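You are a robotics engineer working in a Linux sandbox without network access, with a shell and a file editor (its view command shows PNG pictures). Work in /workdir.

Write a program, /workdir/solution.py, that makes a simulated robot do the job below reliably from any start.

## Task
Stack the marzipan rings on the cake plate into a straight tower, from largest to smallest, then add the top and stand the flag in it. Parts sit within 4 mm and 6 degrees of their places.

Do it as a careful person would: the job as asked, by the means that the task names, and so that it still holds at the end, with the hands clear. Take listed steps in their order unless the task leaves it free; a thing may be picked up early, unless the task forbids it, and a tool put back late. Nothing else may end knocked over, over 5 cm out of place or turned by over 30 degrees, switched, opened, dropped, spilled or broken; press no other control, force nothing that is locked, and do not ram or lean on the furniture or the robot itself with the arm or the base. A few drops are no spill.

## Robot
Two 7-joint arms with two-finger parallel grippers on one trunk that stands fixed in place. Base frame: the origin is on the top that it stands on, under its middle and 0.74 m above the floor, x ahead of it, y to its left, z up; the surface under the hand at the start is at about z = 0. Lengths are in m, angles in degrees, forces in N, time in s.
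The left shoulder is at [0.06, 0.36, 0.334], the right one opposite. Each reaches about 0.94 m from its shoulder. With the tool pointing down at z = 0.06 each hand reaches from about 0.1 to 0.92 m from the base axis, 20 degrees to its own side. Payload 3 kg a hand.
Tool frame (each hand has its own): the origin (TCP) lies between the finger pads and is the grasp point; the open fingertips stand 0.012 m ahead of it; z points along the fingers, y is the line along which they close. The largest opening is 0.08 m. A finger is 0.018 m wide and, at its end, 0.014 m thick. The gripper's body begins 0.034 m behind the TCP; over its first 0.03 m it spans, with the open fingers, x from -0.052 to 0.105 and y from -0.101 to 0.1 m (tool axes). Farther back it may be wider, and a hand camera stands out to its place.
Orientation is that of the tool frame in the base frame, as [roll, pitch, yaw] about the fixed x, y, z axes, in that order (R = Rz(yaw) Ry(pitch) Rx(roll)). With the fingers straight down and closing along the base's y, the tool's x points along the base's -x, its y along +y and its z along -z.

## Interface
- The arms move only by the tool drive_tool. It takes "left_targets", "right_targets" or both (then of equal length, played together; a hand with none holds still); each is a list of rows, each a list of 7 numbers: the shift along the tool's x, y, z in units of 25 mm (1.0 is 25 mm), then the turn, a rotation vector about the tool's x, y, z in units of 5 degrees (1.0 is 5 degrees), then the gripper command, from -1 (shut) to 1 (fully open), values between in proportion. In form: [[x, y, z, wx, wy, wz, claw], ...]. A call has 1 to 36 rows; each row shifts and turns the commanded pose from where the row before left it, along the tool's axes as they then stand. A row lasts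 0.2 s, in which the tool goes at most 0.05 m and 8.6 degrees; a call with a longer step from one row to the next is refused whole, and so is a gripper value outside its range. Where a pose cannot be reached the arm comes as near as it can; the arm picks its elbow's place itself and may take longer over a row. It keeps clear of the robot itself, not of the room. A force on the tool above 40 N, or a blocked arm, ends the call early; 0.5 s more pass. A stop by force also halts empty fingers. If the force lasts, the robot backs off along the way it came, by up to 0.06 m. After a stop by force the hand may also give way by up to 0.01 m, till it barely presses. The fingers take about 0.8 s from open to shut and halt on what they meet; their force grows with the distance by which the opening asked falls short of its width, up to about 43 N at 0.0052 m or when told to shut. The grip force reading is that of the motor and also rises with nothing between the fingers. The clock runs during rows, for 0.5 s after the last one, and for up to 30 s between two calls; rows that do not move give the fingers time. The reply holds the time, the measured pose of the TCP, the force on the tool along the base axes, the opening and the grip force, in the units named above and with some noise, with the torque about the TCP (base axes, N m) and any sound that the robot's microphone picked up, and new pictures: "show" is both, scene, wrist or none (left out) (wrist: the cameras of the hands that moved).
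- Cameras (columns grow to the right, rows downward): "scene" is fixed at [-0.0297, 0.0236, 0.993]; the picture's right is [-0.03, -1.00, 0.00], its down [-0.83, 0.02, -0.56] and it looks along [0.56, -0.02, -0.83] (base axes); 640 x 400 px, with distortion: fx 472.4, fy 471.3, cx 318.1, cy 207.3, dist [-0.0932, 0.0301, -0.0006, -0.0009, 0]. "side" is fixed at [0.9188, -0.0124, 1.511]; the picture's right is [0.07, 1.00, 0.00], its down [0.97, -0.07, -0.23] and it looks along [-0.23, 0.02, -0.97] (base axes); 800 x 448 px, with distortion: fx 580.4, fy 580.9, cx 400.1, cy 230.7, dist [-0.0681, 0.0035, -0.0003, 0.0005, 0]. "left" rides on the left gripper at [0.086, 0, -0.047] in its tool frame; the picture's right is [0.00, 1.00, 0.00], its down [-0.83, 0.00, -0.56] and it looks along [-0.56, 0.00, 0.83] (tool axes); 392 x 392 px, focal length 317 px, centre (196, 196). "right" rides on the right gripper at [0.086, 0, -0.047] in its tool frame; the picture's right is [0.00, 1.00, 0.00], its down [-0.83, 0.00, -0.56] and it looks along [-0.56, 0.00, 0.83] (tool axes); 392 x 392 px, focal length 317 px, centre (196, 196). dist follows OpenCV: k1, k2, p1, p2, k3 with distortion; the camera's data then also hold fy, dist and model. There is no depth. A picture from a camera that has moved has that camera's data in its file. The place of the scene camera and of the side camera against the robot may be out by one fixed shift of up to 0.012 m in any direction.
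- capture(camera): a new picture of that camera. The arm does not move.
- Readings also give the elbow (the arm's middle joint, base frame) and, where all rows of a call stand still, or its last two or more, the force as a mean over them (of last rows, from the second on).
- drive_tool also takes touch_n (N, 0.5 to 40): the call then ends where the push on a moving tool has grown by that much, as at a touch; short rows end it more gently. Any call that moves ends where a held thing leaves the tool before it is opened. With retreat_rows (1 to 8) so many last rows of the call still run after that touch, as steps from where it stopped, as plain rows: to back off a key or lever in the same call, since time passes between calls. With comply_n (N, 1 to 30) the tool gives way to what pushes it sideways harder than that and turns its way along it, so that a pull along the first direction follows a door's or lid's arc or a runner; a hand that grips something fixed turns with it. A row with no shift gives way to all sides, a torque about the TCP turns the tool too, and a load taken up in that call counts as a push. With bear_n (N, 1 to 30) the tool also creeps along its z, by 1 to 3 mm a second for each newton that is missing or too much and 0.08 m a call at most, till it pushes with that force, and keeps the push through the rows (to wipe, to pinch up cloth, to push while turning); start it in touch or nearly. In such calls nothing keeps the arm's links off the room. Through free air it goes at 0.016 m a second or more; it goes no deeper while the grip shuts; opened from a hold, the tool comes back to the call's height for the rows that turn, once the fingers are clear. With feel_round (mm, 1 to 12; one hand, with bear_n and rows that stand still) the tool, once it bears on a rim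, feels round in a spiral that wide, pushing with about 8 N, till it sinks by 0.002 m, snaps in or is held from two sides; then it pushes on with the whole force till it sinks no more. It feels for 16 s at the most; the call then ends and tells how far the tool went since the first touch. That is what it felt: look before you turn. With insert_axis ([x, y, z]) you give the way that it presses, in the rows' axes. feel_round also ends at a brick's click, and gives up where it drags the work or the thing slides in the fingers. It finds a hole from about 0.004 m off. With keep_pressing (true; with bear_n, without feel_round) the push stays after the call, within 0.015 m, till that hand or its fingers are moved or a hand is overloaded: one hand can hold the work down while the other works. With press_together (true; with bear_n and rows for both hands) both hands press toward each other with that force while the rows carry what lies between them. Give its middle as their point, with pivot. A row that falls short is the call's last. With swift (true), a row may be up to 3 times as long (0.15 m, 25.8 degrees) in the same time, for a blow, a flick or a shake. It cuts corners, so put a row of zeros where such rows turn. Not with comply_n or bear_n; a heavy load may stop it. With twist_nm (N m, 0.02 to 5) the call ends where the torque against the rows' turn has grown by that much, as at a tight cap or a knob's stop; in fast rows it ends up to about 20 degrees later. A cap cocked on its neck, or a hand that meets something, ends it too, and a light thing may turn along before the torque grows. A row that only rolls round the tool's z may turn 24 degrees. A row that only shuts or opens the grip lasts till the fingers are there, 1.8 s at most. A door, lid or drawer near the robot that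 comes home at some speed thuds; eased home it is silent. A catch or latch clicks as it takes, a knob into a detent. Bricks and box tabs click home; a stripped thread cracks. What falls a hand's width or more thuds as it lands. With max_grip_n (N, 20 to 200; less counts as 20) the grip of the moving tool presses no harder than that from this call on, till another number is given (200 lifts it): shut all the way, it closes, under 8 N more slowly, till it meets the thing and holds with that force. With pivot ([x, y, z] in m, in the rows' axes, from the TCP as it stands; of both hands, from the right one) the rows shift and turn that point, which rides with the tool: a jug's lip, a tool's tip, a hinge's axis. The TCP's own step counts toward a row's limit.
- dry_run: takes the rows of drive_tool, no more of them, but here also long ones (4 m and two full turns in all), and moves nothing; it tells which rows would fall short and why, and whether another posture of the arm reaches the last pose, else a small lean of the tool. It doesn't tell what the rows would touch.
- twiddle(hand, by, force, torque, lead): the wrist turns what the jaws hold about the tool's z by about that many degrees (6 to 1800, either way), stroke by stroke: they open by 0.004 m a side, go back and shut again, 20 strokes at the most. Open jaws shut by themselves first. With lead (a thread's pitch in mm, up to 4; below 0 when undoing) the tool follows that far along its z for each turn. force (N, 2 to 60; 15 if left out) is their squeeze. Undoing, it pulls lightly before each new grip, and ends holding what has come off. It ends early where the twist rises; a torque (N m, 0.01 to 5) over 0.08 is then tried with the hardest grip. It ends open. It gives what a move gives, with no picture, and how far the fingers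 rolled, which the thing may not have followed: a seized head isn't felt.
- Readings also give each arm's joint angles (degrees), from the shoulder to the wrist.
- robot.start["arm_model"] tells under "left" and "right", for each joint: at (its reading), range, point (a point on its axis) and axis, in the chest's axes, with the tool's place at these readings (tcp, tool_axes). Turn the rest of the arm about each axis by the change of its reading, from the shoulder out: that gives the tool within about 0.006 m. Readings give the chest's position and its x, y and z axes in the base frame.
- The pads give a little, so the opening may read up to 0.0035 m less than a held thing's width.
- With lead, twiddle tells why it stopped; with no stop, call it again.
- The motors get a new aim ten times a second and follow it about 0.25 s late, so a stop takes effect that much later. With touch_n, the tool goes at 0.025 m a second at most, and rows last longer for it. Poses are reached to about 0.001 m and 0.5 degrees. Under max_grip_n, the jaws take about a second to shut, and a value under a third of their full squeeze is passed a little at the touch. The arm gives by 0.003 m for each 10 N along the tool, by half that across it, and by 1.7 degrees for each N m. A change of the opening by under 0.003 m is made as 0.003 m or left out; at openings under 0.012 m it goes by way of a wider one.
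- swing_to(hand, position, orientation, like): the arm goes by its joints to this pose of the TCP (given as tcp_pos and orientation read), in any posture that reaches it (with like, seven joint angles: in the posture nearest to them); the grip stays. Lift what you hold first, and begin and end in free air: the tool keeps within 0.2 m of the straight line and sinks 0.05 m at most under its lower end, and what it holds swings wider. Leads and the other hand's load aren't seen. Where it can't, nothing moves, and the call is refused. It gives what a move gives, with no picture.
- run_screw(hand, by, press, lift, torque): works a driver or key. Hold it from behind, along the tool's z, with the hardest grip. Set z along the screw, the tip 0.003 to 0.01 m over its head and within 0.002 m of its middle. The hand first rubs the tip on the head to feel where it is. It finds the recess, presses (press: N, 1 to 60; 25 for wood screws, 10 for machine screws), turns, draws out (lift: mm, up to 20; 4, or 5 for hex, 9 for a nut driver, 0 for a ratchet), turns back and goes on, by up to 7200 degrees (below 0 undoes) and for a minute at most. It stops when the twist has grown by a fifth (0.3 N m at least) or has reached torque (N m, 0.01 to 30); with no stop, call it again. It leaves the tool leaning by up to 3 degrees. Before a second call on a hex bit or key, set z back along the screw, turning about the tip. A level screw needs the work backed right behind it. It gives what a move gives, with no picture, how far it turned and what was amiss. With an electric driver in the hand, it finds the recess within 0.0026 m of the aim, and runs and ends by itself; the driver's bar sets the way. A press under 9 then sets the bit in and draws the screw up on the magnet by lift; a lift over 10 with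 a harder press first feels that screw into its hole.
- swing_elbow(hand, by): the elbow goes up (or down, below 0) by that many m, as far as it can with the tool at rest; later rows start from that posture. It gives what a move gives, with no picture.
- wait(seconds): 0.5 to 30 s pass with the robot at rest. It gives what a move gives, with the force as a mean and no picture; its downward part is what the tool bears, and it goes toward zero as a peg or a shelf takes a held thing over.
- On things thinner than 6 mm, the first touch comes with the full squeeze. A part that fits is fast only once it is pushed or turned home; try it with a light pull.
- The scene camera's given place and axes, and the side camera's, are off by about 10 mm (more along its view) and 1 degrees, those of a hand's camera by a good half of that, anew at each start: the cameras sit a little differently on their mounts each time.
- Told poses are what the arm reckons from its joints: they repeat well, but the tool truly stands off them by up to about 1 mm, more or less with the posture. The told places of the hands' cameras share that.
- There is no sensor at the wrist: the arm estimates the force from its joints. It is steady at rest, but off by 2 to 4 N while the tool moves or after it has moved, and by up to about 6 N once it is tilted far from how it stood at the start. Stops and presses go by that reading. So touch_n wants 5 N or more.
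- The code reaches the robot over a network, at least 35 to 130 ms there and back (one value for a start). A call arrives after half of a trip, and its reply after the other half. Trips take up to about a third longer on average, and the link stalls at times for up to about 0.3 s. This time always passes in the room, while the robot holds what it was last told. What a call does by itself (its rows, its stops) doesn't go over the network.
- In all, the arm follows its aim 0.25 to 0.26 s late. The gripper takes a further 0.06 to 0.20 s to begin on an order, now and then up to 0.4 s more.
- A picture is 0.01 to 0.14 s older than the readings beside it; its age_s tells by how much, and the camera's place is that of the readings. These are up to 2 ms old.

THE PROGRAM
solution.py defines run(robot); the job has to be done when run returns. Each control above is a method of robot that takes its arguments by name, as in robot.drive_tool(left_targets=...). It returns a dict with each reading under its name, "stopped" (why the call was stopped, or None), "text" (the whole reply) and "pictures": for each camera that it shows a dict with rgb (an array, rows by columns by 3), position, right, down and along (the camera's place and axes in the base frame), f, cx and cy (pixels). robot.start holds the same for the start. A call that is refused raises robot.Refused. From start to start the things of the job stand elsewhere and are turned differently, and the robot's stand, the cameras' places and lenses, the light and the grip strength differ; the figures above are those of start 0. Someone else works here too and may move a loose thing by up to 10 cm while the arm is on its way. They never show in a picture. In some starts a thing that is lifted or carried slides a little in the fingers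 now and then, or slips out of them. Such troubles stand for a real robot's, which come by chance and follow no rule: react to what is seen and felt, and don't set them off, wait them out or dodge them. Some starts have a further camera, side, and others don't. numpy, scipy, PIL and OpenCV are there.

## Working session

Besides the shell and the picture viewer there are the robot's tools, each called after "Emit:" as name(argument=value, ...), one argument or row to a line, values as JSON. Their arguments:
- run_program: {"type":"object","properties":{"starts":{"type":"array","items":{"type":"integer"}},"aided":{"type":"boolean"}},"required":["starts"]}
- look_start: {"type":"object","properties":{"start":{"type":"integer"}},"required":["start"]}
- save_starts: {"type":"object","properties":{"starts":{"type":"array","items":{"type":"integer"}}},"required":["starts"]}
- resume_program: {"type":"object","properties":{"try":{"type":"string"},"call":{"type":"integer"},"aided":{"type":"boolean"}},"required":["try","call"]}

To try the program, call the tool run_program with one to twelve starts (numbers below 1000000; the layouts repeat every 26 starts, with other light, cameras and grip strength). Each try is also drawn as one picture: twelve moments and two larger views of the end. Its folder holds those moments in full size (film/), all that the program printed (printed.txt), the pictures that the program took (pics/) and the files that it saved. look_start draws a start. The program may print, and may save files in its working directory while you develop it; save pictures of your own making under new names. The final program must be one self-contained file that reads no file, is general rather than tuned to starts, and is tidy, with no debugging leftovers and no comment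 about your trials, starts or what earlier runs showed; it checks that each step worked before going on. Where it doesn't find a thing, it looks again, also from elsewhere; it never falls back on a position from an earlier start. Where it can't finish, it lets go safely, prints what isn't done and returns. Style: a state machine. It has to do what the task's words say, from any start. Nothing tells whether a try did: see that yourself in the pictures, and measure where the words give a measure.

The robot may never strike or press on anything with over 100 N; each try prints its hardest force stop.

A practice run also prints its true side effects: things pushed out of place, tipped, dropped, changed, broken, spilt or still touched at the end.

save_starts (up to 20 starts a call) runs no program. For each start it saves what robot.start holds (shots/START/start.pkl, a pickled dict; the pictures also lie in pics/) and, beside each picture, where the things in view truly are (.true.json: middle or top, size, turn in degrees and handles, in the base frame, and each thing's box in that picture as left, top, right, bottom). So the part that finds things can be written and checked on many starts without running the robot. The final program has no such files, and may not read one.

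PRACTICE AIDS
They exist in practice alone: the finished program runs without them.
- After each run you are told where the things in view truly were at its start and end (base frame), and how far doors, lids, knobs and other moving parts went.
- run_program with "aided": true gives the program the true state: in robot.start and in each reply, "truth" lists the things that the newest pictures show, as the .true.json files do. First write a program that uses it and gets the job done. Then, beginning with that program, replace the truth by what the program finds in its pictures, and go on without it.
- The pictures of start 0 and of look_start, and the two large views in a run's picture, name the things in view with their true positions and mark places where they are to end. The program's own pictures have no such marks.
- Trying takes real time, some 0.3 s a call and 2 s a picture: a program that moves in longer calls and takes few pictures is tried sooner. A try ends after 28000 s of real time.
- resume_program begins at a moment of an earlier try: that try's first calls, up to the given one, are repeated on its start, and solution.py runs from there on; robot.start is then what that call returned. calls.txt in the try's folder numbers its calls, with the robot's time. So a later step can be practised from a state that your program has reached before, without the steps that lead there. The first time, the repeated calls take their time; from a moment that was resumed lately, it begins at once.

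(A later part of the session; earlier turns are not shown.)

Emit:
run_program(
  starts=[0,12,29,31,40,41,42,43,44,45,46,47],
  aided=true,
)

```text
start 0: the program ran to its end; ended at 442 s after 184 calls; force stops 0; side effects: none; picture: runs/020_start0/film.png
truly, at the start (base frame, m): blue-rimmed cake plate middle [0.465, -0.006, 0.02], turned 90.0 degrees; marzipan ring middle [0.384, -0.417, 0.018], turned 97.0 degrees; marzipan ring middle [0.42, 0.179, 0.02], turned 90.0 degrees; marzipan ring middle [0.649, -0.418, 0.018], turned 159.0 degrees; marzipan ring middle [0.337, 0.388, 0.018], turned 23.0 degrees; marzipan ring middle [0.399, -0.197, 0.02], turned -11.0 degrees; marzipan ring middle [0.541, 0.434, 0.017], turned -63.0 degrees; marzipan ring middle [0.517, -0.171, 0.02], turned -93.0 degrees; marzipan ring middle [0.586, 0.223, 0.02], turned 90.0 degrees; marzipan ring middle [0.659, -0.161, 0.02], turned -85.0 degrees; marzipan ring middle [0.675, 0.15, 0.02], turned 128.0 degrees; marzipan top middle [0.657, -0.069, 0.024], turned -156.0 degrees; cake flag middle [0.635, 0.064, 0.064], turned 90.0 degrees; cake board middle [0.51, -0.006, 0.013], turned 90.0 degrees
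truly, at the end (base frame, m): blue-rimmed cake plate middle [0.465, -0.006, 0.02], turned 90.0 degrees; marzipan ring middle [0.465, -0.006, 0.031], turned 96.0 degrees; marzipan ring middle [0.465, -0.007, 0.048], turned 113.0 degrees; marzipan ring middle [0.464, -0.007, 0.065], turned 164.0 degrees; marzipan ring middle [0.465, -0.009, 0.082], turned 29.0 degrees; marzipan ring middle [0.465, -0.007, 0.099], turned -7.0 degrees; marzipan ring middle [0.465, -0.006, 0.116], turned -68.0 degrees; marzipan ring middle [0.465, -0.006, 0.133], turned -87.0 degrees; marzipan ring middle [0.466, -0.006, 0.15], turned 89.0 degrees; marzipan ring middle [0.465, -0.006, 0.167], turned -85.0 degrees; marzipan ring middle [0.465, -0.005, 0.184], turned 137.0 degrees; marzipan top middle [0.464, -0.006, 0.205], turned -154.0 degrees; cake flag middle [0.466, 0.017, 0.248], turned 85.0 degrees
top: 2.7 mm and 0.0 degrees off
The tower is complete.

start 12: the program ran to its end; ended at 150 s after 39 calls; force stops 0; side effects: none; picture: runs/020_start12/film.png
truly, at the start (base frame, m): blue-rimmed cake plate middle [0.624, 0.017, 0.02], turned 89.0 degrees; marzipan ring middle [0.516, -0.342, 0.02], turned -84.0 degrees; marzipan ring middle [0.581, 0.202, 0.02], turned 89.0 degrees; marzipan ring middle [0.757, -0.389, 0.02], turned -99.0 degrees; marzipan ring middle [0.579, 0.409, 0.02], turned 7.0 degrees; marzipan ring middle [0.657, -0.183, 0.02], turned 104.0 degrees; marzipan ring middle [0.832, 0.423, 0.018], turned -83.0 degrees; marzipan ring middle [0.796, -0.216, 0.02], turned 73.0 degrees; marzipan ring middle [0.747, 0.245, 0.02], turned 89.0 degrees; marzipan ring middle [0.793, -0.11, 0.02], turned 89.0 degrees; marzipan ring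 middle [0.732, 0.462, 0.015], turned -100.0 degrees; marzipan top middle [0.812, -0.032, 0.024], turned 143.0 degrees; cake flag middle [0.795, 0.086, 0.064], turned 89.0 degrees; ring cake leaflet middle [0.333, 0.067, 0.133], turned 79.0 degrees; cake board middle [0.669, 0.016, 0.013], turned 89.0 degrees
truly, at the end (base frame, m): blue-rimmed cake plate middle [0.625, 0.016, 0.02], turned 90.0 degrees; marzipan ring middle [0.625, 0.019, 0.031], turned -131.0 degrees; marzipan ring middle [0.581, 0.202, 0.02], turned 89.0 degrees; marzipan ring middle [0.757, -0.389, 0.02], turned -99.0 degrees; marzipan ring middle [0.579, 0.409, 0.02], turned 7.0 degrees; marzipan ring middle [0.657, -0.183, 0.02], turned 104.0 degrees; marzipan ring middle [0.832, 0.423, 0.018], turned -83.0 degrees; marzipan ring middle [0.796, -0.216, 0.02], turned 73.0 degrees; marzipan ring middle [0.747, 0.245, 0.02], turned 89.0 degrees; marzipan ring middle [0.793, -0.11, 0.02], turned 89.0 degrees; marzipan ring middle [0.732, 0.462, 0.015], turned -100.0 degrees; marzipan top middle [0.812, -0.032, 0.024], turned 143.0 degrees; cake flag middle [0.795, 0.086, 0.064], turned 89.0 degrees
145 mm ring: 2.9 mm and 0.3 degrees off
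145 mm ring: there is no room to take it
145 mm ring: there is no room to take it
145 mm ring: there is no room to take it
145 mm ring: there is no room to take it
145 mm ring: there is no room to take it
145 mm ring: there is no room to take it
Not done: 145 mm ring, 135 mm ring, 125 mm ring, 115 mm ring, 105 mm ring, 95 mm ring, 85 mm ring, 75 mm ring, 65 mm ring, 55 mm ring, top, flag

start 29: the program ran to its end; ended at 403 s after 169 calls; force stops 0; side effects: none; picture: runs/020_start29/film.png
truly, at the start (base frame, m): blue-rimmed cake plate middle [0.471, 0.07, 0.02], turned 90.0 degrees; marzipan ring middle [0.471, -0.343, 0.02], turned -168.0 degrees; marzipan ring middle [0.427, 0.256, 0.02], turned 90.0 degrees; marzipan ring middle [0.645, -0.296, 0.02], turned 7.0 degrees; marzipan ring middle [0.368, 0.415, 0.02], turned -162.0 degrees; marzipan ring middle [0.416, -0.109, 0.02], turned 90.0 degrees; marzipan ring middle [0.602, 0.493, 0.02], turned 180.0 degrees; marzipan ring middle [0.571, -0.135, 0.02], turned 90.0 degrees; marzipan ring middle [0.592, 0.3, 0.02], turned 90.0 degrees; marzipan ring middle [0.677, -0.137, 0.02], turned -18.0 degrees; marzipan ring middle [0.576, 0.212, 0.02], turned 23.0 degrees; marzipan top middle [0.641, 0.072, 0.024], turned 156.0 degrees; cake flag middle [0.641, 0.141, 0.064], turned 90.0 degrees; cake board middle [0.516, 0.07, 0.013], turned 90.0 degrees
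truly, at the end (base frame, m): blue-rimmed cake plate middle [0.471, 0.07, 0.02], turned 90.0 degrees; marzipan ring middle [0.47, 0.068, 0.03], turned -164.0 degrees; marzipan ring middle [0.471, 0.07, 0.047], turned 95.0 degrees; marzipan ring middle [0.473, 0.071, 0.064], turned 17.0 degrees; marzipan ring middle [0.471, 0.07, 0.081], turned -167.0 degrees; marzipan ring middle [0.471, 0.07, 0.098], turned 85.0 degrees; marzipan ring middle [0.47, 0.071, 0.115], turned 178.0 degrees; marzipan ring middle [0.473, 0.07, 0.132], turned 97.0 degrees; marzipan ring middle [0.471, 0.072, 0.149], turned 82.0 degrees; marzipan ring middle [0.471, 0.07, 0.166], turned -18.0 degrees; marzipan ring middle [0.471, 0.071, 0.183], turned 27.0 degrees; marzipan top middle [0.47, 0.071, 0.205], turned 151.0 degrees; cake flag middle [0.472, 0.094, 0.248], turned 86.0 degrees
truly, parts that move: gift tray left inner wall turns from 90 (shut) to 0 (open) degrees: -0 at the start, -0 to -0 on the way, -0 at the end; settle lid turns from 0 (shut) to 97 (open) degrees: -0 at the start, -0 to -0 on the way, -0 at the end
75 mm ring: the two views of it disagree
The tower is complete.

start 31: the program ran to its end; ended at 433 s after 179 calls; force stops 0; side effects: none; picture: runs/020_start31/film.png
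truly, at the start (base frame, m): blue-rimmed cake plate middle [0.47, -0.041, 0.02], turned 89.0 degrees; marzipan ring middle [0.378, -0.42, 0.02], turned -97.0 degrees; marzipan ring middle [0.427, 0.144, 0.02], turned 89.0 degrees; marzipan ring middle [0.609, -0.409, 0.02], turned -106.0 degrees; marzipan ring middle [0.334, 0.316, 0.017], turned -124.0 degrees; marzipan ring middle [0.412, -0.22, 0.02], turned 89.0 degrees; marzipan ring middle [0.637, 0.372, 0.02], turned -30.0 degrees; marzipan ring middle [0.567, -0.248, 0.02], turned 89.0 degrees; marzipan ring middle [0.554, 0.195, 0.02], turned -1.0 degrees; marzipan ring middle [0.676, -0.178, 0.02], turned -133.0 degrees; marzipan ring middle [0.695, 0.186, 0.017], turned 158.0 degrees; marzipan top middle [0.532, -0.169, 0.024], turned 175.0 degrees; cake flag middle [0.64, 0.028, 0.064], turned 89.0 degrees; cake board middle [0.515, -0.042, 0.013], turned 89.0 degrees; ring cake leaflet middle [0.189, -0.018, 0.133], turned 97.0 degrees
truly, at the end (base frame, m): blue-rimmed cake plate middle [0.47, -0.041, 0.02], turned 89.0 degrees; marzipan ring middle [0.47, -0.042, 0.03], turned -97.0 degrees; marzipan ring middle [0.47, -0.041, 0.047], turned 74.0 degrees; marzipan ring middle [0.47, -0.042, 0.064], turned -100.0 degrees; marzipan ring middle [0.47, -0.041, 0.081], turned -114.0 degrees; marzipan ring middle [0.469, -0.041, 0.098], turned 89.0 degrees; marzipan ring middle [0.47, -0.041, 0.115], turned -35.0 degrees; marzipan ring middle [0.47, -0.041, 0.132], turned 90.0 degrees; marzipan ring middle [0.47, -0.041, 0.149], turned 0.0 degrees; marzipan ring middle [0.47, -0.041, 0.166], turned -135.0 degrees; marzipan ring middle [0.47, -0.041, 0.183], turned 158.0 degrees; marzipan top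 middle [0.469, -0.042, 0.205], turned 170.0 degrees; cake flag middle [0.471, -0.018, 0.248], turned 86.0 degrees
truly, parts that move: settle lid turns from 0 (shut) to 97 (open) degrees: -0 at the start, -0 to -0 on the way, -0 at the end
115 mm ring: 3.9 mm and 0.2 degrees off
The tower is complete.

start 40: the program ran to its end; ended at 396 s after 166 calls; force stops 0; side effects: none; picture: runs/020_start40/film.png
truly, at the start (base frame, m): blue-rimmed cake plate middle [0.523, -0.065, 0.02], turned 92.0 degrees; marzipan ring middle [0.462, -0.398, 0.02], turned -177.0 degrees; marzipan ring middle [0.471, 0.118, 0.02], turned 92.0 degrees; marzipan ring middle [0.699, -0.433, 0.02], turned -152.0 degrees; marzipan ring middle [0.398, 0.328, 0.018], turned -89.0 degrees; marzipan ring middle [0.475, -0.247, 0.02], turned 92.0 degrees; marzipan ring middle [0.668, 0.348, 0.02], turned 178.0 degrees; marzipan ring middle [0.63, -0.266, 0.02], turned 92.0 degrees; marzipan ring middle [0.605, 0.215, 0.02], turned -68.0 degrees; marzipan ring middle [0.736, -0.283, 0.02], turned -74.0 degrees; marzipan ring middle [0.723, 0.203, 0.02], turned 69.0 degrees; marzipan top middle [0.747, 0.099, 0.019], turned -171.0 degrees; cake flag middle [0.69, 0.012, 0.064], turned 92.0 degrees; cake board middle [0.568, -0.063, 0.013], turned 92.0 degrees
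truly, at the end (base frame, m): blue-rimmed cake plate middle [0.523, -0.065, 0.02], turned 92.0 degrees; marzipan ring middle [0.522, -0.065, 0.031], turned -178.0 degrees; marzipan ring middle [0.522, -0.065, 0.048], turned 117.0 degrees; marzipan ring middle [0.523, -0.066, 0.065], turned -147.0 degrees; marzipan ring middle [0.522, -0.066, 0.082], turned -90.0 degrees; marzipan ring middle [0.523, -0.066, 0.099], turned 92.0 degrees; marzipan ring middle [0.524, -0.066, 0.116], turned 168.0 degrees; marzipan ring middle [0.523, -0.066, 0.133], turned 102.0 degrees; marzipan ring middle [0.523, -0.067, 0.15], turned -69.0 degrees; marzipan ring middle [0.522, -0.067, 0.167], turned -64.0 degrees; marzipan ring middle [0.522, -0.067, 0.184], turned 71.0 degrees; marzipan top middle [0.524, -0.065, 0.205], turned -171.0 degrees; cake flag middle [0.52, -0.042, 0.248], turned 98.0 degrees
The tower is complete.

start 41: the program ran to its end; ended at 389 s after 168 calls; force stops 0; side effects: none; picture: runs/020_start41/film.png
truly, at the start (base frame, m): blue-rimmed cake plate middle [0.526, 0.062, 0.02], turned 90.0 degrees; marzipan ring middle [0.404, -0.297, 0.02], turned 20.0 degrees; marzipan ring middle [0.482, 0.247, 0.02], turned 90.0 degrees; marzipan ring middle [0.64, -0.36, 0.02], turned -4.0 degrees; marzipan ring middle [0.457, 0.453, 0.02], turned 14.0 degrees; marzipan ring middle [0.49, -0.114, 0.02], turned 63.0 degrees; marzipan ring middle [0.625, 0.403, 0.02], turned -160.0 degrees; marzipan ring middle [0.679, -0.187, 0.02], turned -46.0 degrees; marzipan ring middle [0.648, 0.291, 0.02], turned 90.0 degrees; marzipan ring middle [0.696, -0.064, 0.02], turned 90.0 degrees; marzipan ring middle [0.747, 0.295, 0.018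], turned -7.0 degrees; marzipan top middle [0.703, 0.02, 0.024], turned -13.0 degrees; cake flag middle [0.697, 0.132, 0.064], turned 90.0 degrees; ring cake leaflet middle [0.265, 0.156, 0.133], turned 90.0 degrees; cake board middle [0.571, 0.061, 0.013], turned 90.0 degrees
truly, at the end (base frame, m): blue-rimmed cake plate middle [0.526, 0.062, 0.02], turned 90.0 degrees; marzipan ring middle [0.526, 0.062, 0.031], turned 20.0 degrees; marzipan ring middle [0.527, 0.061, 0.048], turned 95.0 degrees; marzipan ring middle [0.528, 0.062, 0.065], turned 1.0 degrees; marzipan ring middle [0.527, 0.062, 0.082], turned 15.0 degrees; marzipan ring middle [0.527, 0.062, 0.099], turned 69.0 degrees; marzipan ring middle [0.527, 0.062, 0.116], turned -166.0 degrees; marzipan ring middle [0.527, 0.061, 0.133], turned -47.0 degrees; marzipan ring middle [0.526, 0.062, 0.15], turned 82.0 degrees; marzipan ring middle [0.526, 0.062, 0.167], turned 95.0 degrees; marzipan ring middle [0.526, 0.061, 0.184], turned -6.0 degrees; marzipan top middle [0.525, 0.061, 0.205], turned -23.0 degrees; cake flag middle [0.527, 0.084, 0.248], turned 85.0 degrees
truly, parts that move: settle lid turns from 0 (shut) to 97 (open) degrees: -0 at the start, -0 to -0 on the way, -0 at the end
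75 mm ring: the two views of it disagree
The tower is complete.

start 42: the program ran to its end; ended at 407 s after 167 calls; force stops 0; side effects: none; picture: runs/020_start42/film.png
truly, at the start (base frame, m): blue-rimmed cake plate middle [0.47, 0.055, 0.02], turned 90.0 degrees; marzipan ring middle [0.422, -0.337, 0.02], turned 64.0 degrees; marzipan ring middle [0.437, 0.268, 0.02], turned 84.0 degrees; marzipan ring middle [0.627, -0.381, 0.018], turned 112.0 degrees; marzipan ring middle [0.392, 0.487, 0.019], turned 15.0 degrees; marzipan ring middle [0.403, -0.137, 0.02], turned 46.0 degrees; marzipan ring middle [0.6, 0.493, 0.018], turned 90.0 degrees; marzipan ring middle [0.57, -0.15, 0.02], turned 90.0 degrees; marzipan ring middle [0.661, 0.283, 0.02], turned 39.0 degrees; marzipan ring middle [0.669, -0.139, 0.02], turned -6.0 degrees; marzipan ring middle [0.625, 0.19, 0.02], turned 90.0 degrees; marzipan top middle [0.695, -0.054, 0.02], turned -154.0 degrees; cake flag middle [0.64, 0.126, 0.064], turned 90.0 degrees; cake board middle [0.515, 0.055, 0.013], turned 90.0 degrees; ring cake leaflet middle [0.22, 0.055, 0.133], turned 90.0 degrees
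truly, at the end (base frame, m): blue-rimmed cake plate middle [0.47, 0.055, 0.02], turned 90.0 degrees; marzipan ring middle [0.471, 0.055, 0.031], turned 69.0 degrees; marzipan ring middle [0.47, 0.054, 0.048], turned 90.0 degrees; marzipan ring middle [0.47, 0.054, 0.065], turned 117.0 degrees; marzipan ring middle [0.47, 0.053, 0.082], turned 12.0 degrees; marzipan ring middle [0.47, 0.054, 0.099], turned 52.0 degrees; marzipan ring middle [0.47, 0.055, 0.116], turned 85.0 degrees; marzipan ring middle [0.472, 0.054, 0.133], turned 95.0 degrees; marzipan ring middle [0.472, 0.054, 0.15], turned 28.0 degrees; marzipan ring middle [0.471, 0.054, 0.167], turned -7.0 degrees; marzipan ring middle [0.473, 0.056, 0.184], turned 91.0 degrees; marzipan top middle [0.47, 0.056, 0.205], turned -143.0 degrees; cake flag middle [0.472, 0.079, 0.248], turned 83.0 degrees
The tower is complete.

start 43: the program ran to its end; ended at 384 s after 165 calls; force stops 0; side effects: none; picture: runs/020_start43/film.png
truly, at the start (base frame, m): blue-rimmed cake plate middle [0.52, -0.003, 0.02], turned 88.0 degrees; marzipan ring middle [0.398, -0.355, 0.02], turned -79.0 degrees; marzipan ring middle [0.48, 0.183, 0.02], turned 88.0 degrees; marzipan ring middle [0.628, -0.406, 0.02], turned 91.0 degrees; marzipan ring middle [0.474, 0.416, 0.02], turned 174.0 degrees; marzipan ring middle [0.474, -0.199, 0.02], turned 91.0 degrees; marzipan ring middle [0.634, 0.36, 0.02], turned 53.0 degrees; marzipan ring middle [0.614, -0.211, 0.02], turned 88.0 degrees; marzipan ring middle [0.609, 0.219, 0.02], turned -179.0 degrees; marzipan ring middle [0.686, -0.133, 0.02], turned 88.0 degrees; marzipan ring middle [0.708, 0.245, 0.02], turned -7.0 degrees; marzipan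 top middle [0.648, 0.125, 0.024], turned -18.0 degrees; cake flag middle [0.692, 0.063, 0.064], turned 88.0 degrees; cake board middle [0.565, -0.004, 0.013], turned 88.0 degrees; ring cake leaflet middle [0.229, 0.053, 0.133], turned 81.0 degrees
truly, at the end (base frame, m): blue-rimmed cake plate middle [0.52, -0.003, 0.02], turned 88.0 degrees; marzipan ring middle [0.519, -0.002, 0.03], turned -74.0 degrees; marzipan ring middle [0.52, -0.004, 0.047], turned 94.0 degrees; marzipan ring middle [0.521, -0.002, 0.064], turned 96.0 degrees; marzipan ring middle [0.52, -0.003, 0.081], turned 174.0 degrees; marzipan ring middle [0.52, -0.003, 0.098], turned 90.0 degrees; marzipan ring middle [0.52, -0.003, 0.115], turned 47.0 degrees; marzipan ring middle [0.521, -0.004, 0.132], turned 89.0 degrees; marzipan ring middle [0.521, -0.004, 0.149], turned -180.0 degrees; marzipan ring middle [0.521, -0.004, 0.166], turned 90.0 degrees; marzipan ring middle [0.522, -0.004, 0.183], turned -7.0 degrees; marzipan top middle [0.52, -0.002, 0.205], turned -13.0 degrees; cake flag middle [0.523, 0.021, 0.248], turned 83.0 degrees
truly, parts that move: settle lid turns from 0 (shut) to 97 (open) degrees: -0 at the start, -0 to -0 on the way, -0 at the end
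The tower is complete.

start 44: the program ran to its end; ended at 399 s after 167 calls; force stops 0; side effects: none; picture: runs/020_start44/film.png
truly, at the start (base frame, m): blue-rimmed cake plate middle [0.473, -0.012, 0.02], turned 90.0 degrees; marzipan ring middle [0.401, -0.359, 0.02], turned -175.0 degrees; marzipan ring middle [0.426, 0.173, 0.02], turned 90.0 degrees; marzipan ring middle [0.586, -0.444, 0.019], turned 10.0 degrees; marzipan ring middle [0.458, 0.412, 0.02], turned 154.0 degrees; marzipan ring middle [0.419, -0.192, 0.02], turned 90.0 degrees; marzipan ring middle [0.623, 0.427, 0.018], turned 155.0 degrees; marzipan ring middle [0.562, -0.273, 0.02], turned 156.0 degrees; marzipan ring middle [0.673, 0.24, 0.02], turned 21.0 degrees; marzipan ring middle [0.679, -0.182, 0.02], turned -115.0 degrees; marzipan ring middle [0.692, 0.127, 0.018], turned -93.0 degrees; marzipan top middle [0.644, -0.014, 0.024], turned -172.0 degrees; cake flag middle [0.642, 0.061, 0.064], turned 90.0 degrees; cake board middle [0.518, -0.011, 0.013], turned 90.0 degrees
truly, at the end (base frame, m): blue-rimmed cake plate middle [0.473, -0.012, 0.02], turned 90.0 degrees; marzipan ring middle [0.473, -0.011, 0.03], turned -170.0 degrees; marzipan ring middle [0.474, -0.012, 0.047], turned 115.0 degrees; marzipan ring middle [0.473, -0.01, 0.064], turned 15.0 degrees; marzipan ring middle [0.472, -0.011, 0.081], turned 153.0 degrees; marzipan ring middle [0.473, -0.011, 0.098], turned 95.0 degrees; marzipan ring middle [0.474, -0.012, 0.115], turned 149.0 degrees; marzipan ring middle [0.473, -0.011, 0.132], turned 167.0 degrees; marzipan ring middle [0.475, -0.011, 0.149], turned 21.0 degrees; marzipan ring middle [0.473, -0.012, 0.166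], turned -114.0 degrees; marzipan ring middle [0.474, -0.01, 0.183], turned -123.0 degrees; marzipan top middle [0.473, -0.011, 0.205], turned -177.0 degrees; cake flag middle [0.475, 0.012, 0.248], turned 86.0 degrees
The tower is complete.

start 45: the program ran to its end; ended at 127 s after 39 calls; force stops 0; side effects: none; picture: runs/020_start45/film.png
truly, at the start (base frame, m): blue-rimmed cake plate middle [0.473, 0.014, 0.02], turned 88.0 degrees; marzipan ring middle [0.337, -0.341, 0.019], turned 169.0 degrees; marzipan ring middle [0.434, 0.201, 0.02], turned 88.0 degrees; marzipan ring middle [0.569, -0.405, 0.02], turned 178.0 degrees; marzipan ring middle [0.369, 0.406, 0.02], turned -164.0 degrees; marzipan ring middle [0.413, -0.164, 0.02], turned 88.0 degrees; marzipan ring middle [0.56, 0.386, 0.02], turned -87.0 degrees; marzipan ring middle [0.567, -0.194, 0.02], turned 88.0 degrees; marzipan ring middle [0.681, 0.245, 0.02], turned -81.0 degrees; marzipan ring middle [0.679, -0.233, 0.02], turned -15.0 degrees; marzipan ring middle [0.666, 0.367, 0.02], turned 130.0 degrees; marzipan top middle [0.669, -0.059, 0.024], turned -154.0 degrees; cake flag middle [0.645, 0.08, 0.064], turned 88.0 degrees; cake board middle [0.518, 0.013, 0.013], turned 88.0 degrees
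truly, at the end (base frame, m): blue-rimmed cake plate middle [0.473, 0.014, 0.02], turned 88.0 degrees; marzipan ring middle [0.475, 0.016, 0.031], turned 133.0 degrees; marzipan ring middle [0.434, 0.201, 0.02], turned 88.0 degrees; marzipan ring middle [0.569, -0.405, 0.02], turned 178.0 degrees; marzipan ring middle [0.369, 0.406, 0.02], turned -164.0 degrees; marzipan ring middle [0.413, -0.164, 0.02], turned 88.0 degrees; marzipan ring middle [0.56, 0.386, 0.02], turned -87.0 degrees; marzipan ring middle [0.567, -0.194, 0.02], turned 88.0 degrees; marzipan ring middle [0.681, 0.245, 0.02], turned -81.0 degrees; marzipan ring middle [0.679, -0.233, 0.02], turned -15.0 degrees; marzipan ring middle [0.666, 0.367, 0.02], turned 130.0 degrees; marzipan top middle [0.669, -0.059, 0.024], turned -154.0 degrees; cake flag middle [0.645, 0.08, 0.064], turned 88.0 degrees
145 mm ring: 2.7 mm and 0.4 degrees off
145 mm ring: there is no room to take it
145 mm ring: there is no room to take it
145 mm ring: there is no room to take it
145 mm ring: there is no room to take it
145 mm ring: there is no room to take it
145 mm ring: there is no room to take it
Not done: 145 mm ring, 135 mm ring, 125 mm ring, 115 mm ring, 105 mm ring, 95 mm ring, 85 mm ring, 75 mm ring, 65 mm ring, 55 mm ring, top, flag

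start 46: the program ran to its end; ended at 16 s after 6 calls; force stops 0; side effects: none; picture: runs/020_start46/film.png
truly, at the start (base frame, m): blue-rimmed cake plate middle [0.469, 0.055, 0.02], turned 91.0 degrees; marzipan ring middle [0.386, -0.281, 0.02], turned -4.0 degrees; marzipan ring middle [0.422, 0.24, 0.02], turned 91.0 degrees; marzipan ring middle [0.623, -0.355, 0.02], turned -176.0 degrees; marzipan ring middle [0.351, 0.411, 0.02], turned -90.0 degrees; marzipan ring middle [0.416, -0.125, 0.02], turned 91.0 degrees; marzipan ring middle [0.539, 0.377, 0.02], turned 88.0 degrees; marzipan ring middle [0.677, -0.201, 0.02], turned 64.0 degrees; marzipan ring middle [0.548, 0.239, 0.02], turned 95.0 degrees; marzipan ring middle [0.573, -0.141, 0.02], turned -180.0 degrees; marzipan ring middle [0.69, 0.307, 0.017], turned -31.0 degrees; marzipan top middle [0.699, 0.028, 0.019], turned -162.0 degrees; cake flag middle [0.639, 0.128, 0.064], turned 91.0 degrees; cake board middle [0.514, 0.056, 0.013], turned 91.0 degrees
truly, at the end (base frame, m): blue-rimmed cake plate middle [0.469, 0.055, 0.02], turned 91.0 degrees; marzipan ring middle [0.386, -0.281, 0.02], turned -4.0 degrees; marzipan ring middle [0.422, 0.24, 0.02], turned 91.0 degrees; marzipan ring middle [0.623, -0.355, 0.02], turned -176.0 degrees; marzipan ring middle [0.351, 0.411, 0.02], turned -90.0 degrees; marzipan ring middle [0.416, -0.125, 0.02], turned 91.0 degrees; marzipan ring middle [0.539, 0.377, 0.02], turned 88.0 degrees; marzipan ring middle [0.677, -0.201, 0.02], turned 64.0 degrees; marzipan ring middle [0.548, 0.239, 0.02], turned 95.0 degrees; marzipan ring middle [0.573, -0.141, 0.02], turned -180.0 degrees; marzipan ring middle [0.69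, 0.307, 0.017], turned -31.0 degrees; marzipan top middle [0.699, 0.028, 0.019], turned -162.0 degrees; cake flag middle [0.639, 0.128, 0.064], turned 91.0 degrees; cake board middle [0.514, 0.056, 0.013], turned 91.0 degrees; ring cake leaflet middle [0.2, 0.028, 0.133], turned 92.0 degrees; gift tray left wall top middle [0.545, 0.268, -0.218], turned to -0.0 degrees (shut 90.0, open 0.0)
truly, parts that move: gift tray left wall top turns from 90 (shut) to 0 (open) degrees: -0 at the start, -0 to -0 on the way, -0 at the end
Traceback (most recent call last):
  File "solution.py", line 1601, in run
    job.run()
    ~~~~~~~^^
  File "solution.py", line 1086, in run
    state = state()
  File "solution.py", line 1123, in calibrate
    pictures.append(self.look(hand, target, distance, -hand.side * yaw, pitch))
                    ~~~~~~~~~^^^^^^^^^^^^^^^^^^^^^^^^^^^^^^^^^^^^^^^^^^^^^^^^^
  File "solution.py", line 1481, in look
    return self.travel(plan_view(hand, target, distance, yaw, pitch, self.room(), screens), True)
           ~~~~~~~~~~~^^^^^^^^^^^^^^^^^^^^^^^^^^^^^^^^^^^^^^^^^^^^^^^^^^^^^^^^^^^^^^^^^^^^^^^^^^^
  File "solution.py", line 1460, in travel
    return hand.move(way, 0.035 if self.load else 0.045, look=look)
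           ~~~~~~~~~^^^^^^^^^^^^^^^^^^^^^^^^^^^^^^^^^^^^^^^^^^^^^^^
  File "solution.py", line 895, in move
    reply = self.drive(rows, look, **({"touch_n": touch} if touch else {}))
  File "solution.py", line 922, in drive
    reply = self.robot.drive_tool(**{f"{self.name}_targets": chunk}, **options,
  File "solution.py", line 1586, in call
    extra += f" MOVED {nm} {self.truth[nm]}->{c} tilt {o['tilt']}"
                                                       ~^^^^^^^^
KeyError: 'tilt'

start 47: the program ran to its end; ended at 420 s after 178 calls; force stops 0; side effects: none; picture: runs/020_start47/film.png
truly, at the start (base frame, m): blue-rimmed cake plate middle [0.48, 0.004, 0.02], turned 89.0 degrees; marzipan ring middle [0.392, -0.349, 0.02], turned -154.0 degrees; marzipan ring middle [0.437, 0.189, 0.02], turned 89.0 degrees; marzipan ring middle [0.606, -0.373, 0.02], turned 77.0 degrees; marzipan ring middle [0.345, 0.356, 0.017], turned 78.0 degrees; marzipan ring middle [0.423, -0.176, 0.02], turned 89.0 degrees; marzipan ring middle [0.54, 0.401, 0.02], turned -90.0 degrees; marzipan ring middle [0.578, -0.202, 0.02], turned 89.0 degrees; marzipan ring middle [0.609, 0.277, 0.02], turned 168.0 degrees; marzipan ring middle [0.682, -0.193, 0.02], turned 158.0 degrees; marzipan ring middle [0.66, -0.084, 0.02], turned 176.0 degrees; marzipan top middle [0.664, -0.009, 0.024], turned 150.0 degrees; cake flag middle [0.65, 0.073, 0.064], turned 89.0 degrees; cake board middle [0.525, 0.003, 0.013], turned 89.0 degrees; ring cake leaflet middle [0.184, 0.025, 0.133], turned 83.0 degrees
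truly, at the end (base frame, m): blue-rimmed cake plate middle [0.48, 0.004, 0.02], turned 89.0 degrees; marzipan ring middle [0.479, 0.003, 0.031], turned -150.0 degrees; marzipan ring middle [0.481, 0.003, 0.048], turned 104.0 degrees; marzipan ring middle [0.48, 0.004, 0.065], turned 82.0 degrees; marzipan ring middle [0.48, 0.004, 0.082], turned 70.0 degrees; marzipan ring middle [0.481, 0.004, 0.099], turned 94.0 degrees; marzipan ring middle [0.481, 0.003, 0.116], turned -94.0 degrees; marzipan ring middle [0.482, 0.004, 0.133], turned 90.0 degrees; marzipan ring middle [0.48, 0.005, 0.15], turned 157.0 degrees; marzipan ring middle [0.48, 0.005, 0.167], turned 157.0 degrees; marzipan ring middle [0.48, 0.005, 0.184], turned 180.0 degrees; marzipan top middle [0.48, 0.006, 0.205], turned 154.0 degrees; cake flag middle [0.483, 0.029, 0.248], turned 83.0 degrees
truly, parts that move: gift tray left inner wall turns from 90 (shut) to 0 (open) degrees: -0 at the start, -0 to -0 on the way, -0 at the end; settle lid turns from 0 (shut) to 97 (open) degrees: -0 at the start, -0 to -0 on the way, -0 at the end
115 mm ring: 2.7 mm and 0.1 degrees off
The tower is complete.
```

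```bash
cd /workdir; sed -i "s/o\['tilt'\]/o.get('tilt')/g" dev/tail_dev.py; python3 /tmp/acc.py $(ls runs | grep ^020 | grep -v start46) > /tmp/acc.txt; grep -E "^020|^145|^115|^top" /tmp/acc.txt | cut -c1-170; tail -12 /tmp/acc.txt
```

```text
020_start0
145 mm ring  r true off [0. 0.] est at release [-0.17 -0.07] verify [-0.37  0.16] plate err [-0.22  0.02] part err [-0.26  0.37] z 22.0
115 mm ring  l true off [-3.06 -0.16] est at release [ 0.16 -0.12] verify [-2.25  0.77] plate err [-0.21  0.88] part err [0.92 1.19] z 73.4
top          r true off [0.27 0.96] est at release [ 0.18 -0.21] verify [0.12 0.78] plate err [0.21 0.29] part err [0.14 0.05] z 192.2
top          r true off [0.25 0.97] est at release [-0.45  0.55] verify [0.11 0.78] plate err [0.09 0.43] part err [0.14 0.05] z 192.2
020_start12
145 mm ring  r true off [-2.86  0.76] est at release [-0.35 -0.31] verify [-1.96  0.93] plate err [-1.23  1.6 ] part err [0.72 0.17] z 22.1
020_start29
145 mm ring  r true off [ 2.12 -0.7 ] est at release [ 0.79 -0.51] verify [ 2.37 -0.69] plate err [-0.68 -0.57] part err [-0.41 -0.16] z 22.0
115 mm ring  l true off [0. 0.] est at release [ 0.16 -0.03] verify [-0.16 -0.27] plate err [0.96 0.16] part err [ 0.88 -0.04] z 73.3
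top          l true off [2.05 0.71] est at release [0.36 0.24] verify [1.31 0.17] plate err [0.58 0.6 ] part err [ 0.51 -0.14] z 192.3
020_start31
145 mm ring  r true off [ 0.5  -0.87] est at release [ 0.07 -0.28] verify [ 0.04 -0.71] plate err [ 0.5  -0.35] part err [0.18 0.12] z 21.9
115 mm ring  l true off [0. 0.] est at release [-0.34  0.03] verify [0.25 0.48] plate err [-0.92 -0.13] part err [-0.51  0.01] z 73.2
115 mm ring  r true off [0. 0.] est at release [ 0.03 -0.12] verify [ 0.15 -0.53] plate err [0.46 0.63] part err [0.39 0.38] z 73.2
top          r true off [ 0.97 -0.26] est at release [ 0.05 -0.76] verify [ 0.5  -0.89] plate err [0.89 0.47] part err [0.72 0.27] z 192.1
020_start40
145 mm ring  r true off [0.87 0.5 ] est at release [-0.3  -0.24] verify [ 0.56 -0.11] plate err [ 0.31 -0.13] part err [-0.12 -0.56] z 22.2
115 mm ring  l true off [-0.69 -1.23] est at release [-0.26 -0.54] verify [-0.27 -1.08] plate err [ 0.7 -0.5] part err [ 0.93 -0.22] z 73.4
top          l true off [0. 0.] est at release [0.06 0.5 ] verify [0.54 0.42] plate err [-0.33 -0.39] part err [ 0.59 -0.01] z 192.3
020_start41
145 mm ring  r true off [0. 0.] est at release [0.64 0.76] verify [0.2  0.43] plate err [-0.39 -0.45] part err [0.17 0.08] z 22.3
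115 mm ring  l true off [0. 0.] est at release [-0.13 -0.06] verify [-0.31  0.04] plate err [ 0.62 -0.47] part err [ 0.48 -0.55] z 73.3
top          l true off [0. 0.] est at release [-0.52  0.08] verify [-0.26 -0.21] plate err [ 0.54 -0.79] part err [ 1.   -1.41] z 192.3
020_start42
145 mm ring  r true off [-0.71 -0.71] est at release [-0.56 -0.01] verify [-0.18 -0.86] plate err [ 0.09 -1.43] part err [ 0.63 -1.14] z 22.2
115 mm ring  l true off [-1.93 -0.53] est at release [-0.35  0.28] verify [-1.89 -0.68] plate err [-0.36 -0.54] part err [-0.29 -0.47] z 73.3
top          r true off [0. 0.] est at release [-0.58  0.41] verify [ 0.04 -0.09] plate err [ 0.41 -1.17] part err [ 0.23 -0.99] z 192.3
020_start43
145 mm ring  r true off [-0.71  1.22] est at release [-0.27  0.34] verify [-0.84  0.45] plate err [-1.02 -0.4 ] part err [-0.89 -1.24] z 22.3
115 mm ring  l true off [ 0.87 -0.5 ] est at release [ 0.12 -0.09] verify [0.44 0.01] plate err [ 0.95 -0.09] part err [0.54 0.19] z 73.3
top          l true off [0. 0.] est at release [0.1  0.15] verify [-0.16  0.28] plate err [ 0.8  -0.49] part err [ 0.6  -0.05] z 192.2
020_start44
145 mm ring  r true off [-0.71  0.7 ] est at release [-0.08 -0.64] verify [-0.6  -0.29] plate err [-0.6   0.76] part err [-0.25 -0.24] z 22.1
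115 mm ring  l true off [1.37 0.36] est at release [0.33 0.25] verify [1.21 0.56] plate err [0.31 0.45] part err [0.28 0.41] z 73.3
top          r true off [0. 0.] est at release [ 0.22 -0.23] verify [0.07 0.09] plate err [-0.47  0.4 ] part err [-0.35  0.15] z 192.3
020_start45
145 mm ring  r true off [-2.38 -1.4 ] est at release [-0.04 -0.08] verify [-2.09 -2.26] plate err [-0.91 -1.98] part err [ 0.02 -0.63] z 22.0
020_start47
145 mm ring  r true off [1.41 0.  ] est at release [-0.52 -0.23] verify [ 0.99 -0.32] plate err [-0.48  0.17] part err [-0.79 -0.17] z 22.2
115 mm ring  l true off [-1.28 -0.37] est at release [-0.62  0.06] verify [-0.87 -0.79] plate err [ 0.55 -0.  ] part err [ 0.15 -1.18] z 73.3
115 mm ring  l true off [-0.36 -1.37] est at release [ 0.27 -0.27] verify [ 0.22 -1.2 ] plate err [ 0.58 -0.71] part err [ 1.1  -0.45] z 73.3
top          r true off [0. 0.] est at release [-0.22  0.19] verify [-0.63  0.05] plate err [-0.54 -0.94] part err [-0.44 -0.79] z 192.4
145 mm ring [-0.22 -0.04 -0.07 -0.11 -0.17 -0.3  -0.42 -0.25 -0.09 -0.31] rms 1.64
115 mm ring [-0.46 -0.34 -0.06 -0.06 -0.32 -0.24  0.33 -0.03  0.44 -0.07] rms 1.42
top [ 0.35  0.24 -0.08  0.09  0.16  0.14  0.22 -0.16  0.31 -0.29] rms 0.88
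145 mm ring [-0.22 -0.04 -0.07 -0.11 -0.17 -0.3  -0.42 -0.25 -0.09 -0.31] rms 1.64
135 mm ring [-0.47 -0.32 -0.44  0.04 -0.22 -0.08  0.12 -0.2   0.53  0.1 ] rms 0.94
125 mm ring [-0.15  0.12 -0.26  0.02 -0.19 -0.04 -0.21 -0.04 -0.05 -0.25] rms 1.25
115 mm ring [-0.46 -0.34 -0.06 -0.06 -0.32 -0.24  0.33 -0.03  0.44 -0.07] rms 1.42
105 mm ring [ 0.06  0.1   0.22 -0.23  0.01 -0.06 -0.04 -0.13  0.01 -0.23] rms 1.0
95 mm ring [ 0.12 -0.27 -0.29 -0.07 -0.2  -0.12  0.4  -0.24  0.24 -0.02] rms 1.05
85 mm ring [ 0.01  0.25  0.06 -0.04 -0.38  0.06 -0.01 -0.09 -0.19 -0.32] rms 0.88
75 mm ring [ 0.23 -0.19 -0.26  0.   -0.31 -0.11  0.42 -0.14 -0.07 -0.07] rms 1.25
65 mm ring [ 0.21  0.14 -0.18  0.12 -0.21  0.13  0.2  -0.17 -0.16 -0.17] rms 0.58
55 mm ring [ 0.94  0.25  0.04  0.13  0.2   0.34  0.4  -0.02 -0.18 -0.01] rms 1.36
top [ 0.35  0.24 -0.08  0.09  0.16  0.14  0.22 -0.16  0.31 -0.29] rms 0.88
flag [ 0.7   0.98 -0.09 -0.19  0.55 -0.18  0.62 -0.09  0.09 -1.24] rms 3.8
```

```bash
cd /workdir; for s in 12 45; do sed -n '13,34p' runs/020_start$s/dev.txt | cut -c1-290; echo; done
```

```text
   [13] t=59.4 cpu=11.3 inspect/look/travel 145 mm ring r 11 p=[0.5407, -0.3847, 0.1731] o=[-179.8, 0.2, -59.8] F=[0.4, 4.0, -0.2] gap=0.0799 0.1 q=[-20, 4, 17, 141, -1, 36, -122] 
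   [14] t=63.8 cpu=2.6 inspect/travel 145 mm ring r 6 p=[0.5727, -0.3154, 0.0738] o=[179.6, 7.7, -59.9] F=[0.3, 1.8, 0.5] gap=0.0346 0.1 q=[-16, 24, 19, 131, -2, 30, -117] 
   [15] t=66.8 cpu=0.2 grasp 145 mm ring r 11 p=[0.569, -0.31, 0.0303] o=[-179.6, 8.4, -60.2] F=[1.2, 3.0, 2.0] gap=0.0346 0.1 q=[-15, 30, 18, 131, -3, 24, -116] 
share at grip 0.93 0.32 [-0.6  0.6 -0.3]
   [16] t=69.0 cpu=0.0 grasp 145 mm ring r 3 p=[0.5691, -0.3101, 0.0304] o=[-179.6, 8.4, -60.1] F=[1.0, 2.7, 1.9] gap=0.0164 6.7 q=[-15, 30, 18, 131, -3, 24, -116] 
   [18] t=70.7 cpu=0.1 grasp 145 mm ring r 5 p=[0.5694, -0.3099, 0.0649] o=[-179.5, 8.4, -60.1] F=[0.7, 1.7, -2.2] gap=0.0164 6.8 q=[-17, 25, 20, 132, -1, 28, -117]  held true [ 1.1 63.6 11.3] tilt 1 est [ 1.3 63.   9.5]
   [19] t=76.6 cpu=0.2 carry/travel 145 mm ring r 26 p=[0.6846, 0.0006, 0.0948] o=[-179.9, 7.9, -104.9] F=[0.4, 2.5, 1.7] gap=0.0162 6.5 q=[14, 46, 18, 89, -10, 41, -41]  held true [ 1.1 62.1 18.7] tilt 7 est [ 1.3 63.   9.5]
imprint 0.958 [1.6 0.9 1. ] [ 8.2 -1.3  0.3]
   [20] t=79.8 cpu=1.4 set_down/put 145 mm ring r 6 p=[0.6861, 0.0008, 0.052] o=[171.7, 6.8, -105.9] F=[-0.1, 0.9, -0.8] gap=0.0162 7.0 q=[13, 55, 20, 80, -7, 49, -45]  held true [ 1.7 62.3 19.1] tilt 2 est [ 2.2 61.9 19.4]
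imprint 0.963 [1.6 1.  1. ] [ 8.2 -1.5  0.3]
   [21] t=81.1 cpu=0.1 set_down/put/shift_load 145 mm ring r 3 p=[0.6861, 0.0012, 0.0447] o=[171.7, 6.8, -105.9] F=[-0.7, 0.7, 0.7] gap=0.0162 6.5 q=[13, 56, 20, 80, -7, 48, -45]  held true [ 1.  62.5 18.9] tilt 2 est [ 2.2 62.  19.4]
   [22] t=82.4 cpu=0.0 set_down/put/let_go 145 mm ring r 3 p=[0.686, 0.0014, 0.0462] o=[171.8, 6.8, -105.9] F=[-1.2, 1.8, 2.1] gap=0.0292 0.0 q=[13, 56, 20, 80, -7, 48, -45]  MOVED 145 mm ring [0.624 0.019 0.035]->[0.625 0.019 0.031] tilt 0
   [23] t=84.0 cpu=0.0 set_down/put/let_go 145 mm ring r 5 p=[0.6891, -0.004, 0.0799] o=[171.7, 6.8, -105.9] F=[1.5, 1.0, -0.5] gap=0.0292 0.1 q=[12, 52, 20, 81, -7, 51, -45] 
   [24] t=85.8 cpu=0.1 verify/look/travel 145 mm ring r 6 p=[0.6152, -0.0119, 0.1559] o=[179.9, -0.2, -105.6] F=[2.9, 0.5, -0.5] gap=0.0799 0.1 q=[16, 32, 18, 102, -12, 48, -34] 
   [25] t=89.4 cpu=0.2 verify/look/travel 145 mm ring r 14 p=[0.5936, 0.0206, 0.1561] o=[-179.8, 0.0, 174.9] F=[1.9, 1.0, 0.9] gap=0.0799 0.2 q=[32, 30, 4, 103, -3, 47, 43] 
145 mm ring: 2.9 mm and 0.3 degrees off
   [26] t=94.8 cpu=1.9 inspect/look/use/travel 145 mm ring r 15 p=[0.6581, -0.4613, 0.3312] o=[179.8, 0.3, 179.9] F=[-0.3, 1.7, 0.6] gap=0.0799 0.0 q=[0, 10, -10, 106, 2, 64, -11] 
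   [27] t=98.3 cpu=0.1 inspect/look/travel 145 mm ring l 14 p=[0.5706, 0.0186, 0.1846] o=[-179.7, -0.2, 179.7] F=[1.3, 0.7, 1.1] gap=0.0799 0.0 q=[20, 22, 15, 112, -7, 46, 38] 
145 mm ring: there is no room to take it
   [28] t=103.6 cpu=3.7 recover 145 mm ring l 5 p=[0.5702, 0.0193, 0.2242] o=[-179.7, -0.2, 179.7] F=[-0.1, 0.9, -1.4] gap=0.0799 0.0 q=[20, 18, 15, 111, -6, 51, 37] 
   [29] t=106.7 cpu=1.7 inspect/look/travel 145 mm ring l 4 p=[0.5738, 0.0185, 0.1834] o=[180.0, 0.1, -179.9] F=[0.9, -0.1, 0.8] gap=0.0799 0.1 q=[20, 22, 14, 112, -8, 46, 39] 
145 mm ring: there is no room to take it

   [13] t=51.7 cpu=4.8 inspect/look/travel 145 mm ring r 11 p=[0.3916, -0.4052, 0.1559] o=[-179.7, 12.0, -49.0] F=[0.4, 1.1, 0.8] gap=0.08 0.0 q=[-5, -12, -6, 161, 10, 41, -149] 
   [14] t=54.2 cpu=0.3 inspect/travel 145 mm ring r 8 p=[0.392, -0.3299, 0.0822] o=[-172.0, 11.8, -67.8] F=[0.8, -1.4, 2.2] gap=0.0339 0.1 q=[10, 2, 0, 164, 58, 16, -158] 
   [15] t=57.2 cpu=0.2 grasp 145 mm ring r 11 p=[0.3958, -0.3199, 0.0393] o=[-172.0, 11.8, -68.3] F=[0.7, 0.2, 1.3] gap=0.0339 0.0 q=[9, 13, 4, 158, 78, 12, -175] 
share at grip 1.0 0.29 [-0.4 -0.2 -0.8]
   [16] t=59.1 cpu=0.0 grasp 145 mm ring r 3 p=[0.3958, -0.32, 0.0392] o=[-172.0, 11.8, -68.3] F=[0.6, 0.2, 1.2] gap=0.017 11.7 q=[9, 13, 4, 158, 78, 12, -175] 
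   [18] t=60.9 cpu=0.1 grasp 145 mm ring r 5 p=[0.3902, -0.3198, 0.0743] o=[-171.9, 11.8, -68.2] F=[0.8, 0.1, -0.9] gap=0.0166 11.7 q=[10, 4, 2, 164, 63, 14, -161]  held true [ 0.4 63.5 11.8] tilt 9 est [ 2.7 63.  10.1]
   [19] t=66.8 cpu=0.2 carry/travel 145 mm ring r 26 p=[0.5358, -0.0021, 0.0967] o=[179.9, 15.2, -104.9] F=[0.2, -0.1, 0.7] gap=0.0166 11.7 q=[15, 28, 21, 126, 3, 17, -45]  held true [ 1.5 64.4 11.8] tilt 1 est [ 2.7 63.  10.1]
imprint 0.974 [-0.   0.   0.3] [ 0.4 -0.6  0. ]
   [20] t=68.7 cpu=0.1 set_down/put 145 mm ring r 6 p=[0.5358, -0.0019, 0.0516] o=[179.5, 14.5, -105.5] F=[0.5, 1.5, 1.3] gap=0.0166 11.7 q=[17, 34, 18, 124, 1, 13, -44]  held true [ 1.  64.5 11.3] tilt 0 est [ 2.5 63.  10.8]
imprint 0.973 [-0.   0.1  0.3] [ 0.4 -0.6  0. ]
   [21] t=70.0 cpu=0.1 set_down/put/shift_load 145 mm ring r 3 p=[0.536, -0.0026, 0.0452] o=[179.5, 14.5, -105.5] F=[0.3, -0.2, 1.0] gap=0.0166 11.5 q=[17, 35, 18, 123, 1, 12, -44]  held true [ 1.2 63.7 11.8] tilt 0 est [ 2.5 63.  10.8]
   [22] t=71.3 cpu=0.0 set_down/put/let_go 145 mm ring r 3 p=[0.536, -0.0027, 0.0452] o=[179.5, 14.5, -105.5] F=[0.7, 0.4, 1.9] gap=0.0298 0.1 q=[17, 35, 18, 123, 1, 12, -44]  MOVED 145 mm ring [0.475 0.016 0.034]->[0.475 0.016 0.031] tilt 0
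   [23] t=73.0 cpu=0.0 set_down/put/let_go 145 mm ring r 5 p=[0.5338, -0.0116, 0.079] o=[179.6, 14.5, -105.5] F=[-0.2, 0.8, 1.2] gap=0.0298 0.1 q=[15, 30, 20, 126, 2, 15, -45] 
   [24] t=74.8 cpu=0.1 verify/look/travel 145 mm ring r 6 p=[0.4659, -0.0167, 0.1558] o=[179.9, -0.1, -105.4] F=[0.8, -0.1, 0.6] gap=0.08 0.1 q=[25, 13, 15, 131, -6, 37, -30] 
   [25] t=78.4 cpu=0.2 verify/look/travel 145 mm ring r 14 p=[0.5043, 0.0002, 0.1566] o=[179.8, 0.0, -25.4] F=[0.0, -0.3, 1.2] gap=0.08 0.0 q=[14, 20, 25, 122, -13, 40, -106] 
145 mm ring: 2.7 mm and 0.4 degrees off
   [26] t=86.0 cpu=2.1 inspect/look/use/travel 145 mm ring r 24 p=[0.661, -0.46, 0.3336] o=[180.0, 0.3, -179.7] F=[0.1, 1.0, 0.7] gap=0.08 0.1 q=[-7, 10, -2, 105, 0, 64, -10] 
   [27] t=89.6 cpu=0.1 inspect/look/travel 145 mm ring l 15 p=[0.431, 0.0409, 0.1847] o=[-179.5, -0.1, 150.0] F=[2.3, 0.2, 1.4] gap=0.08 0.1 q=[27, 4, 14, 139, -1, 38, 11] 
145 mm ring: there is no room to take it
   [28] t=92.6 cpu=1.2 recover 145 mm ring l 6 p=[0.4312, 0.0404, 0.2243] o=[-179.5, -0.1, 150.0] F=[0.6, 0.5, 0.4] gap=0.08 0.0 q=[26, -1, 14, 137, 1, 44, 10] 
   [29] t=96.1 cpu=1.9 inspect/look/travel 145 mm ring l 5 p=[0.4284, 0.0325, 0.1822] o=[179.5, 0.2, 160.1] F=[1.6, -0.7, -0.4] gap=0.08 0.1 q=[27, 4, 14, 138, -3, 38, 24] 
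145 mm ring: there is no room to take it
```

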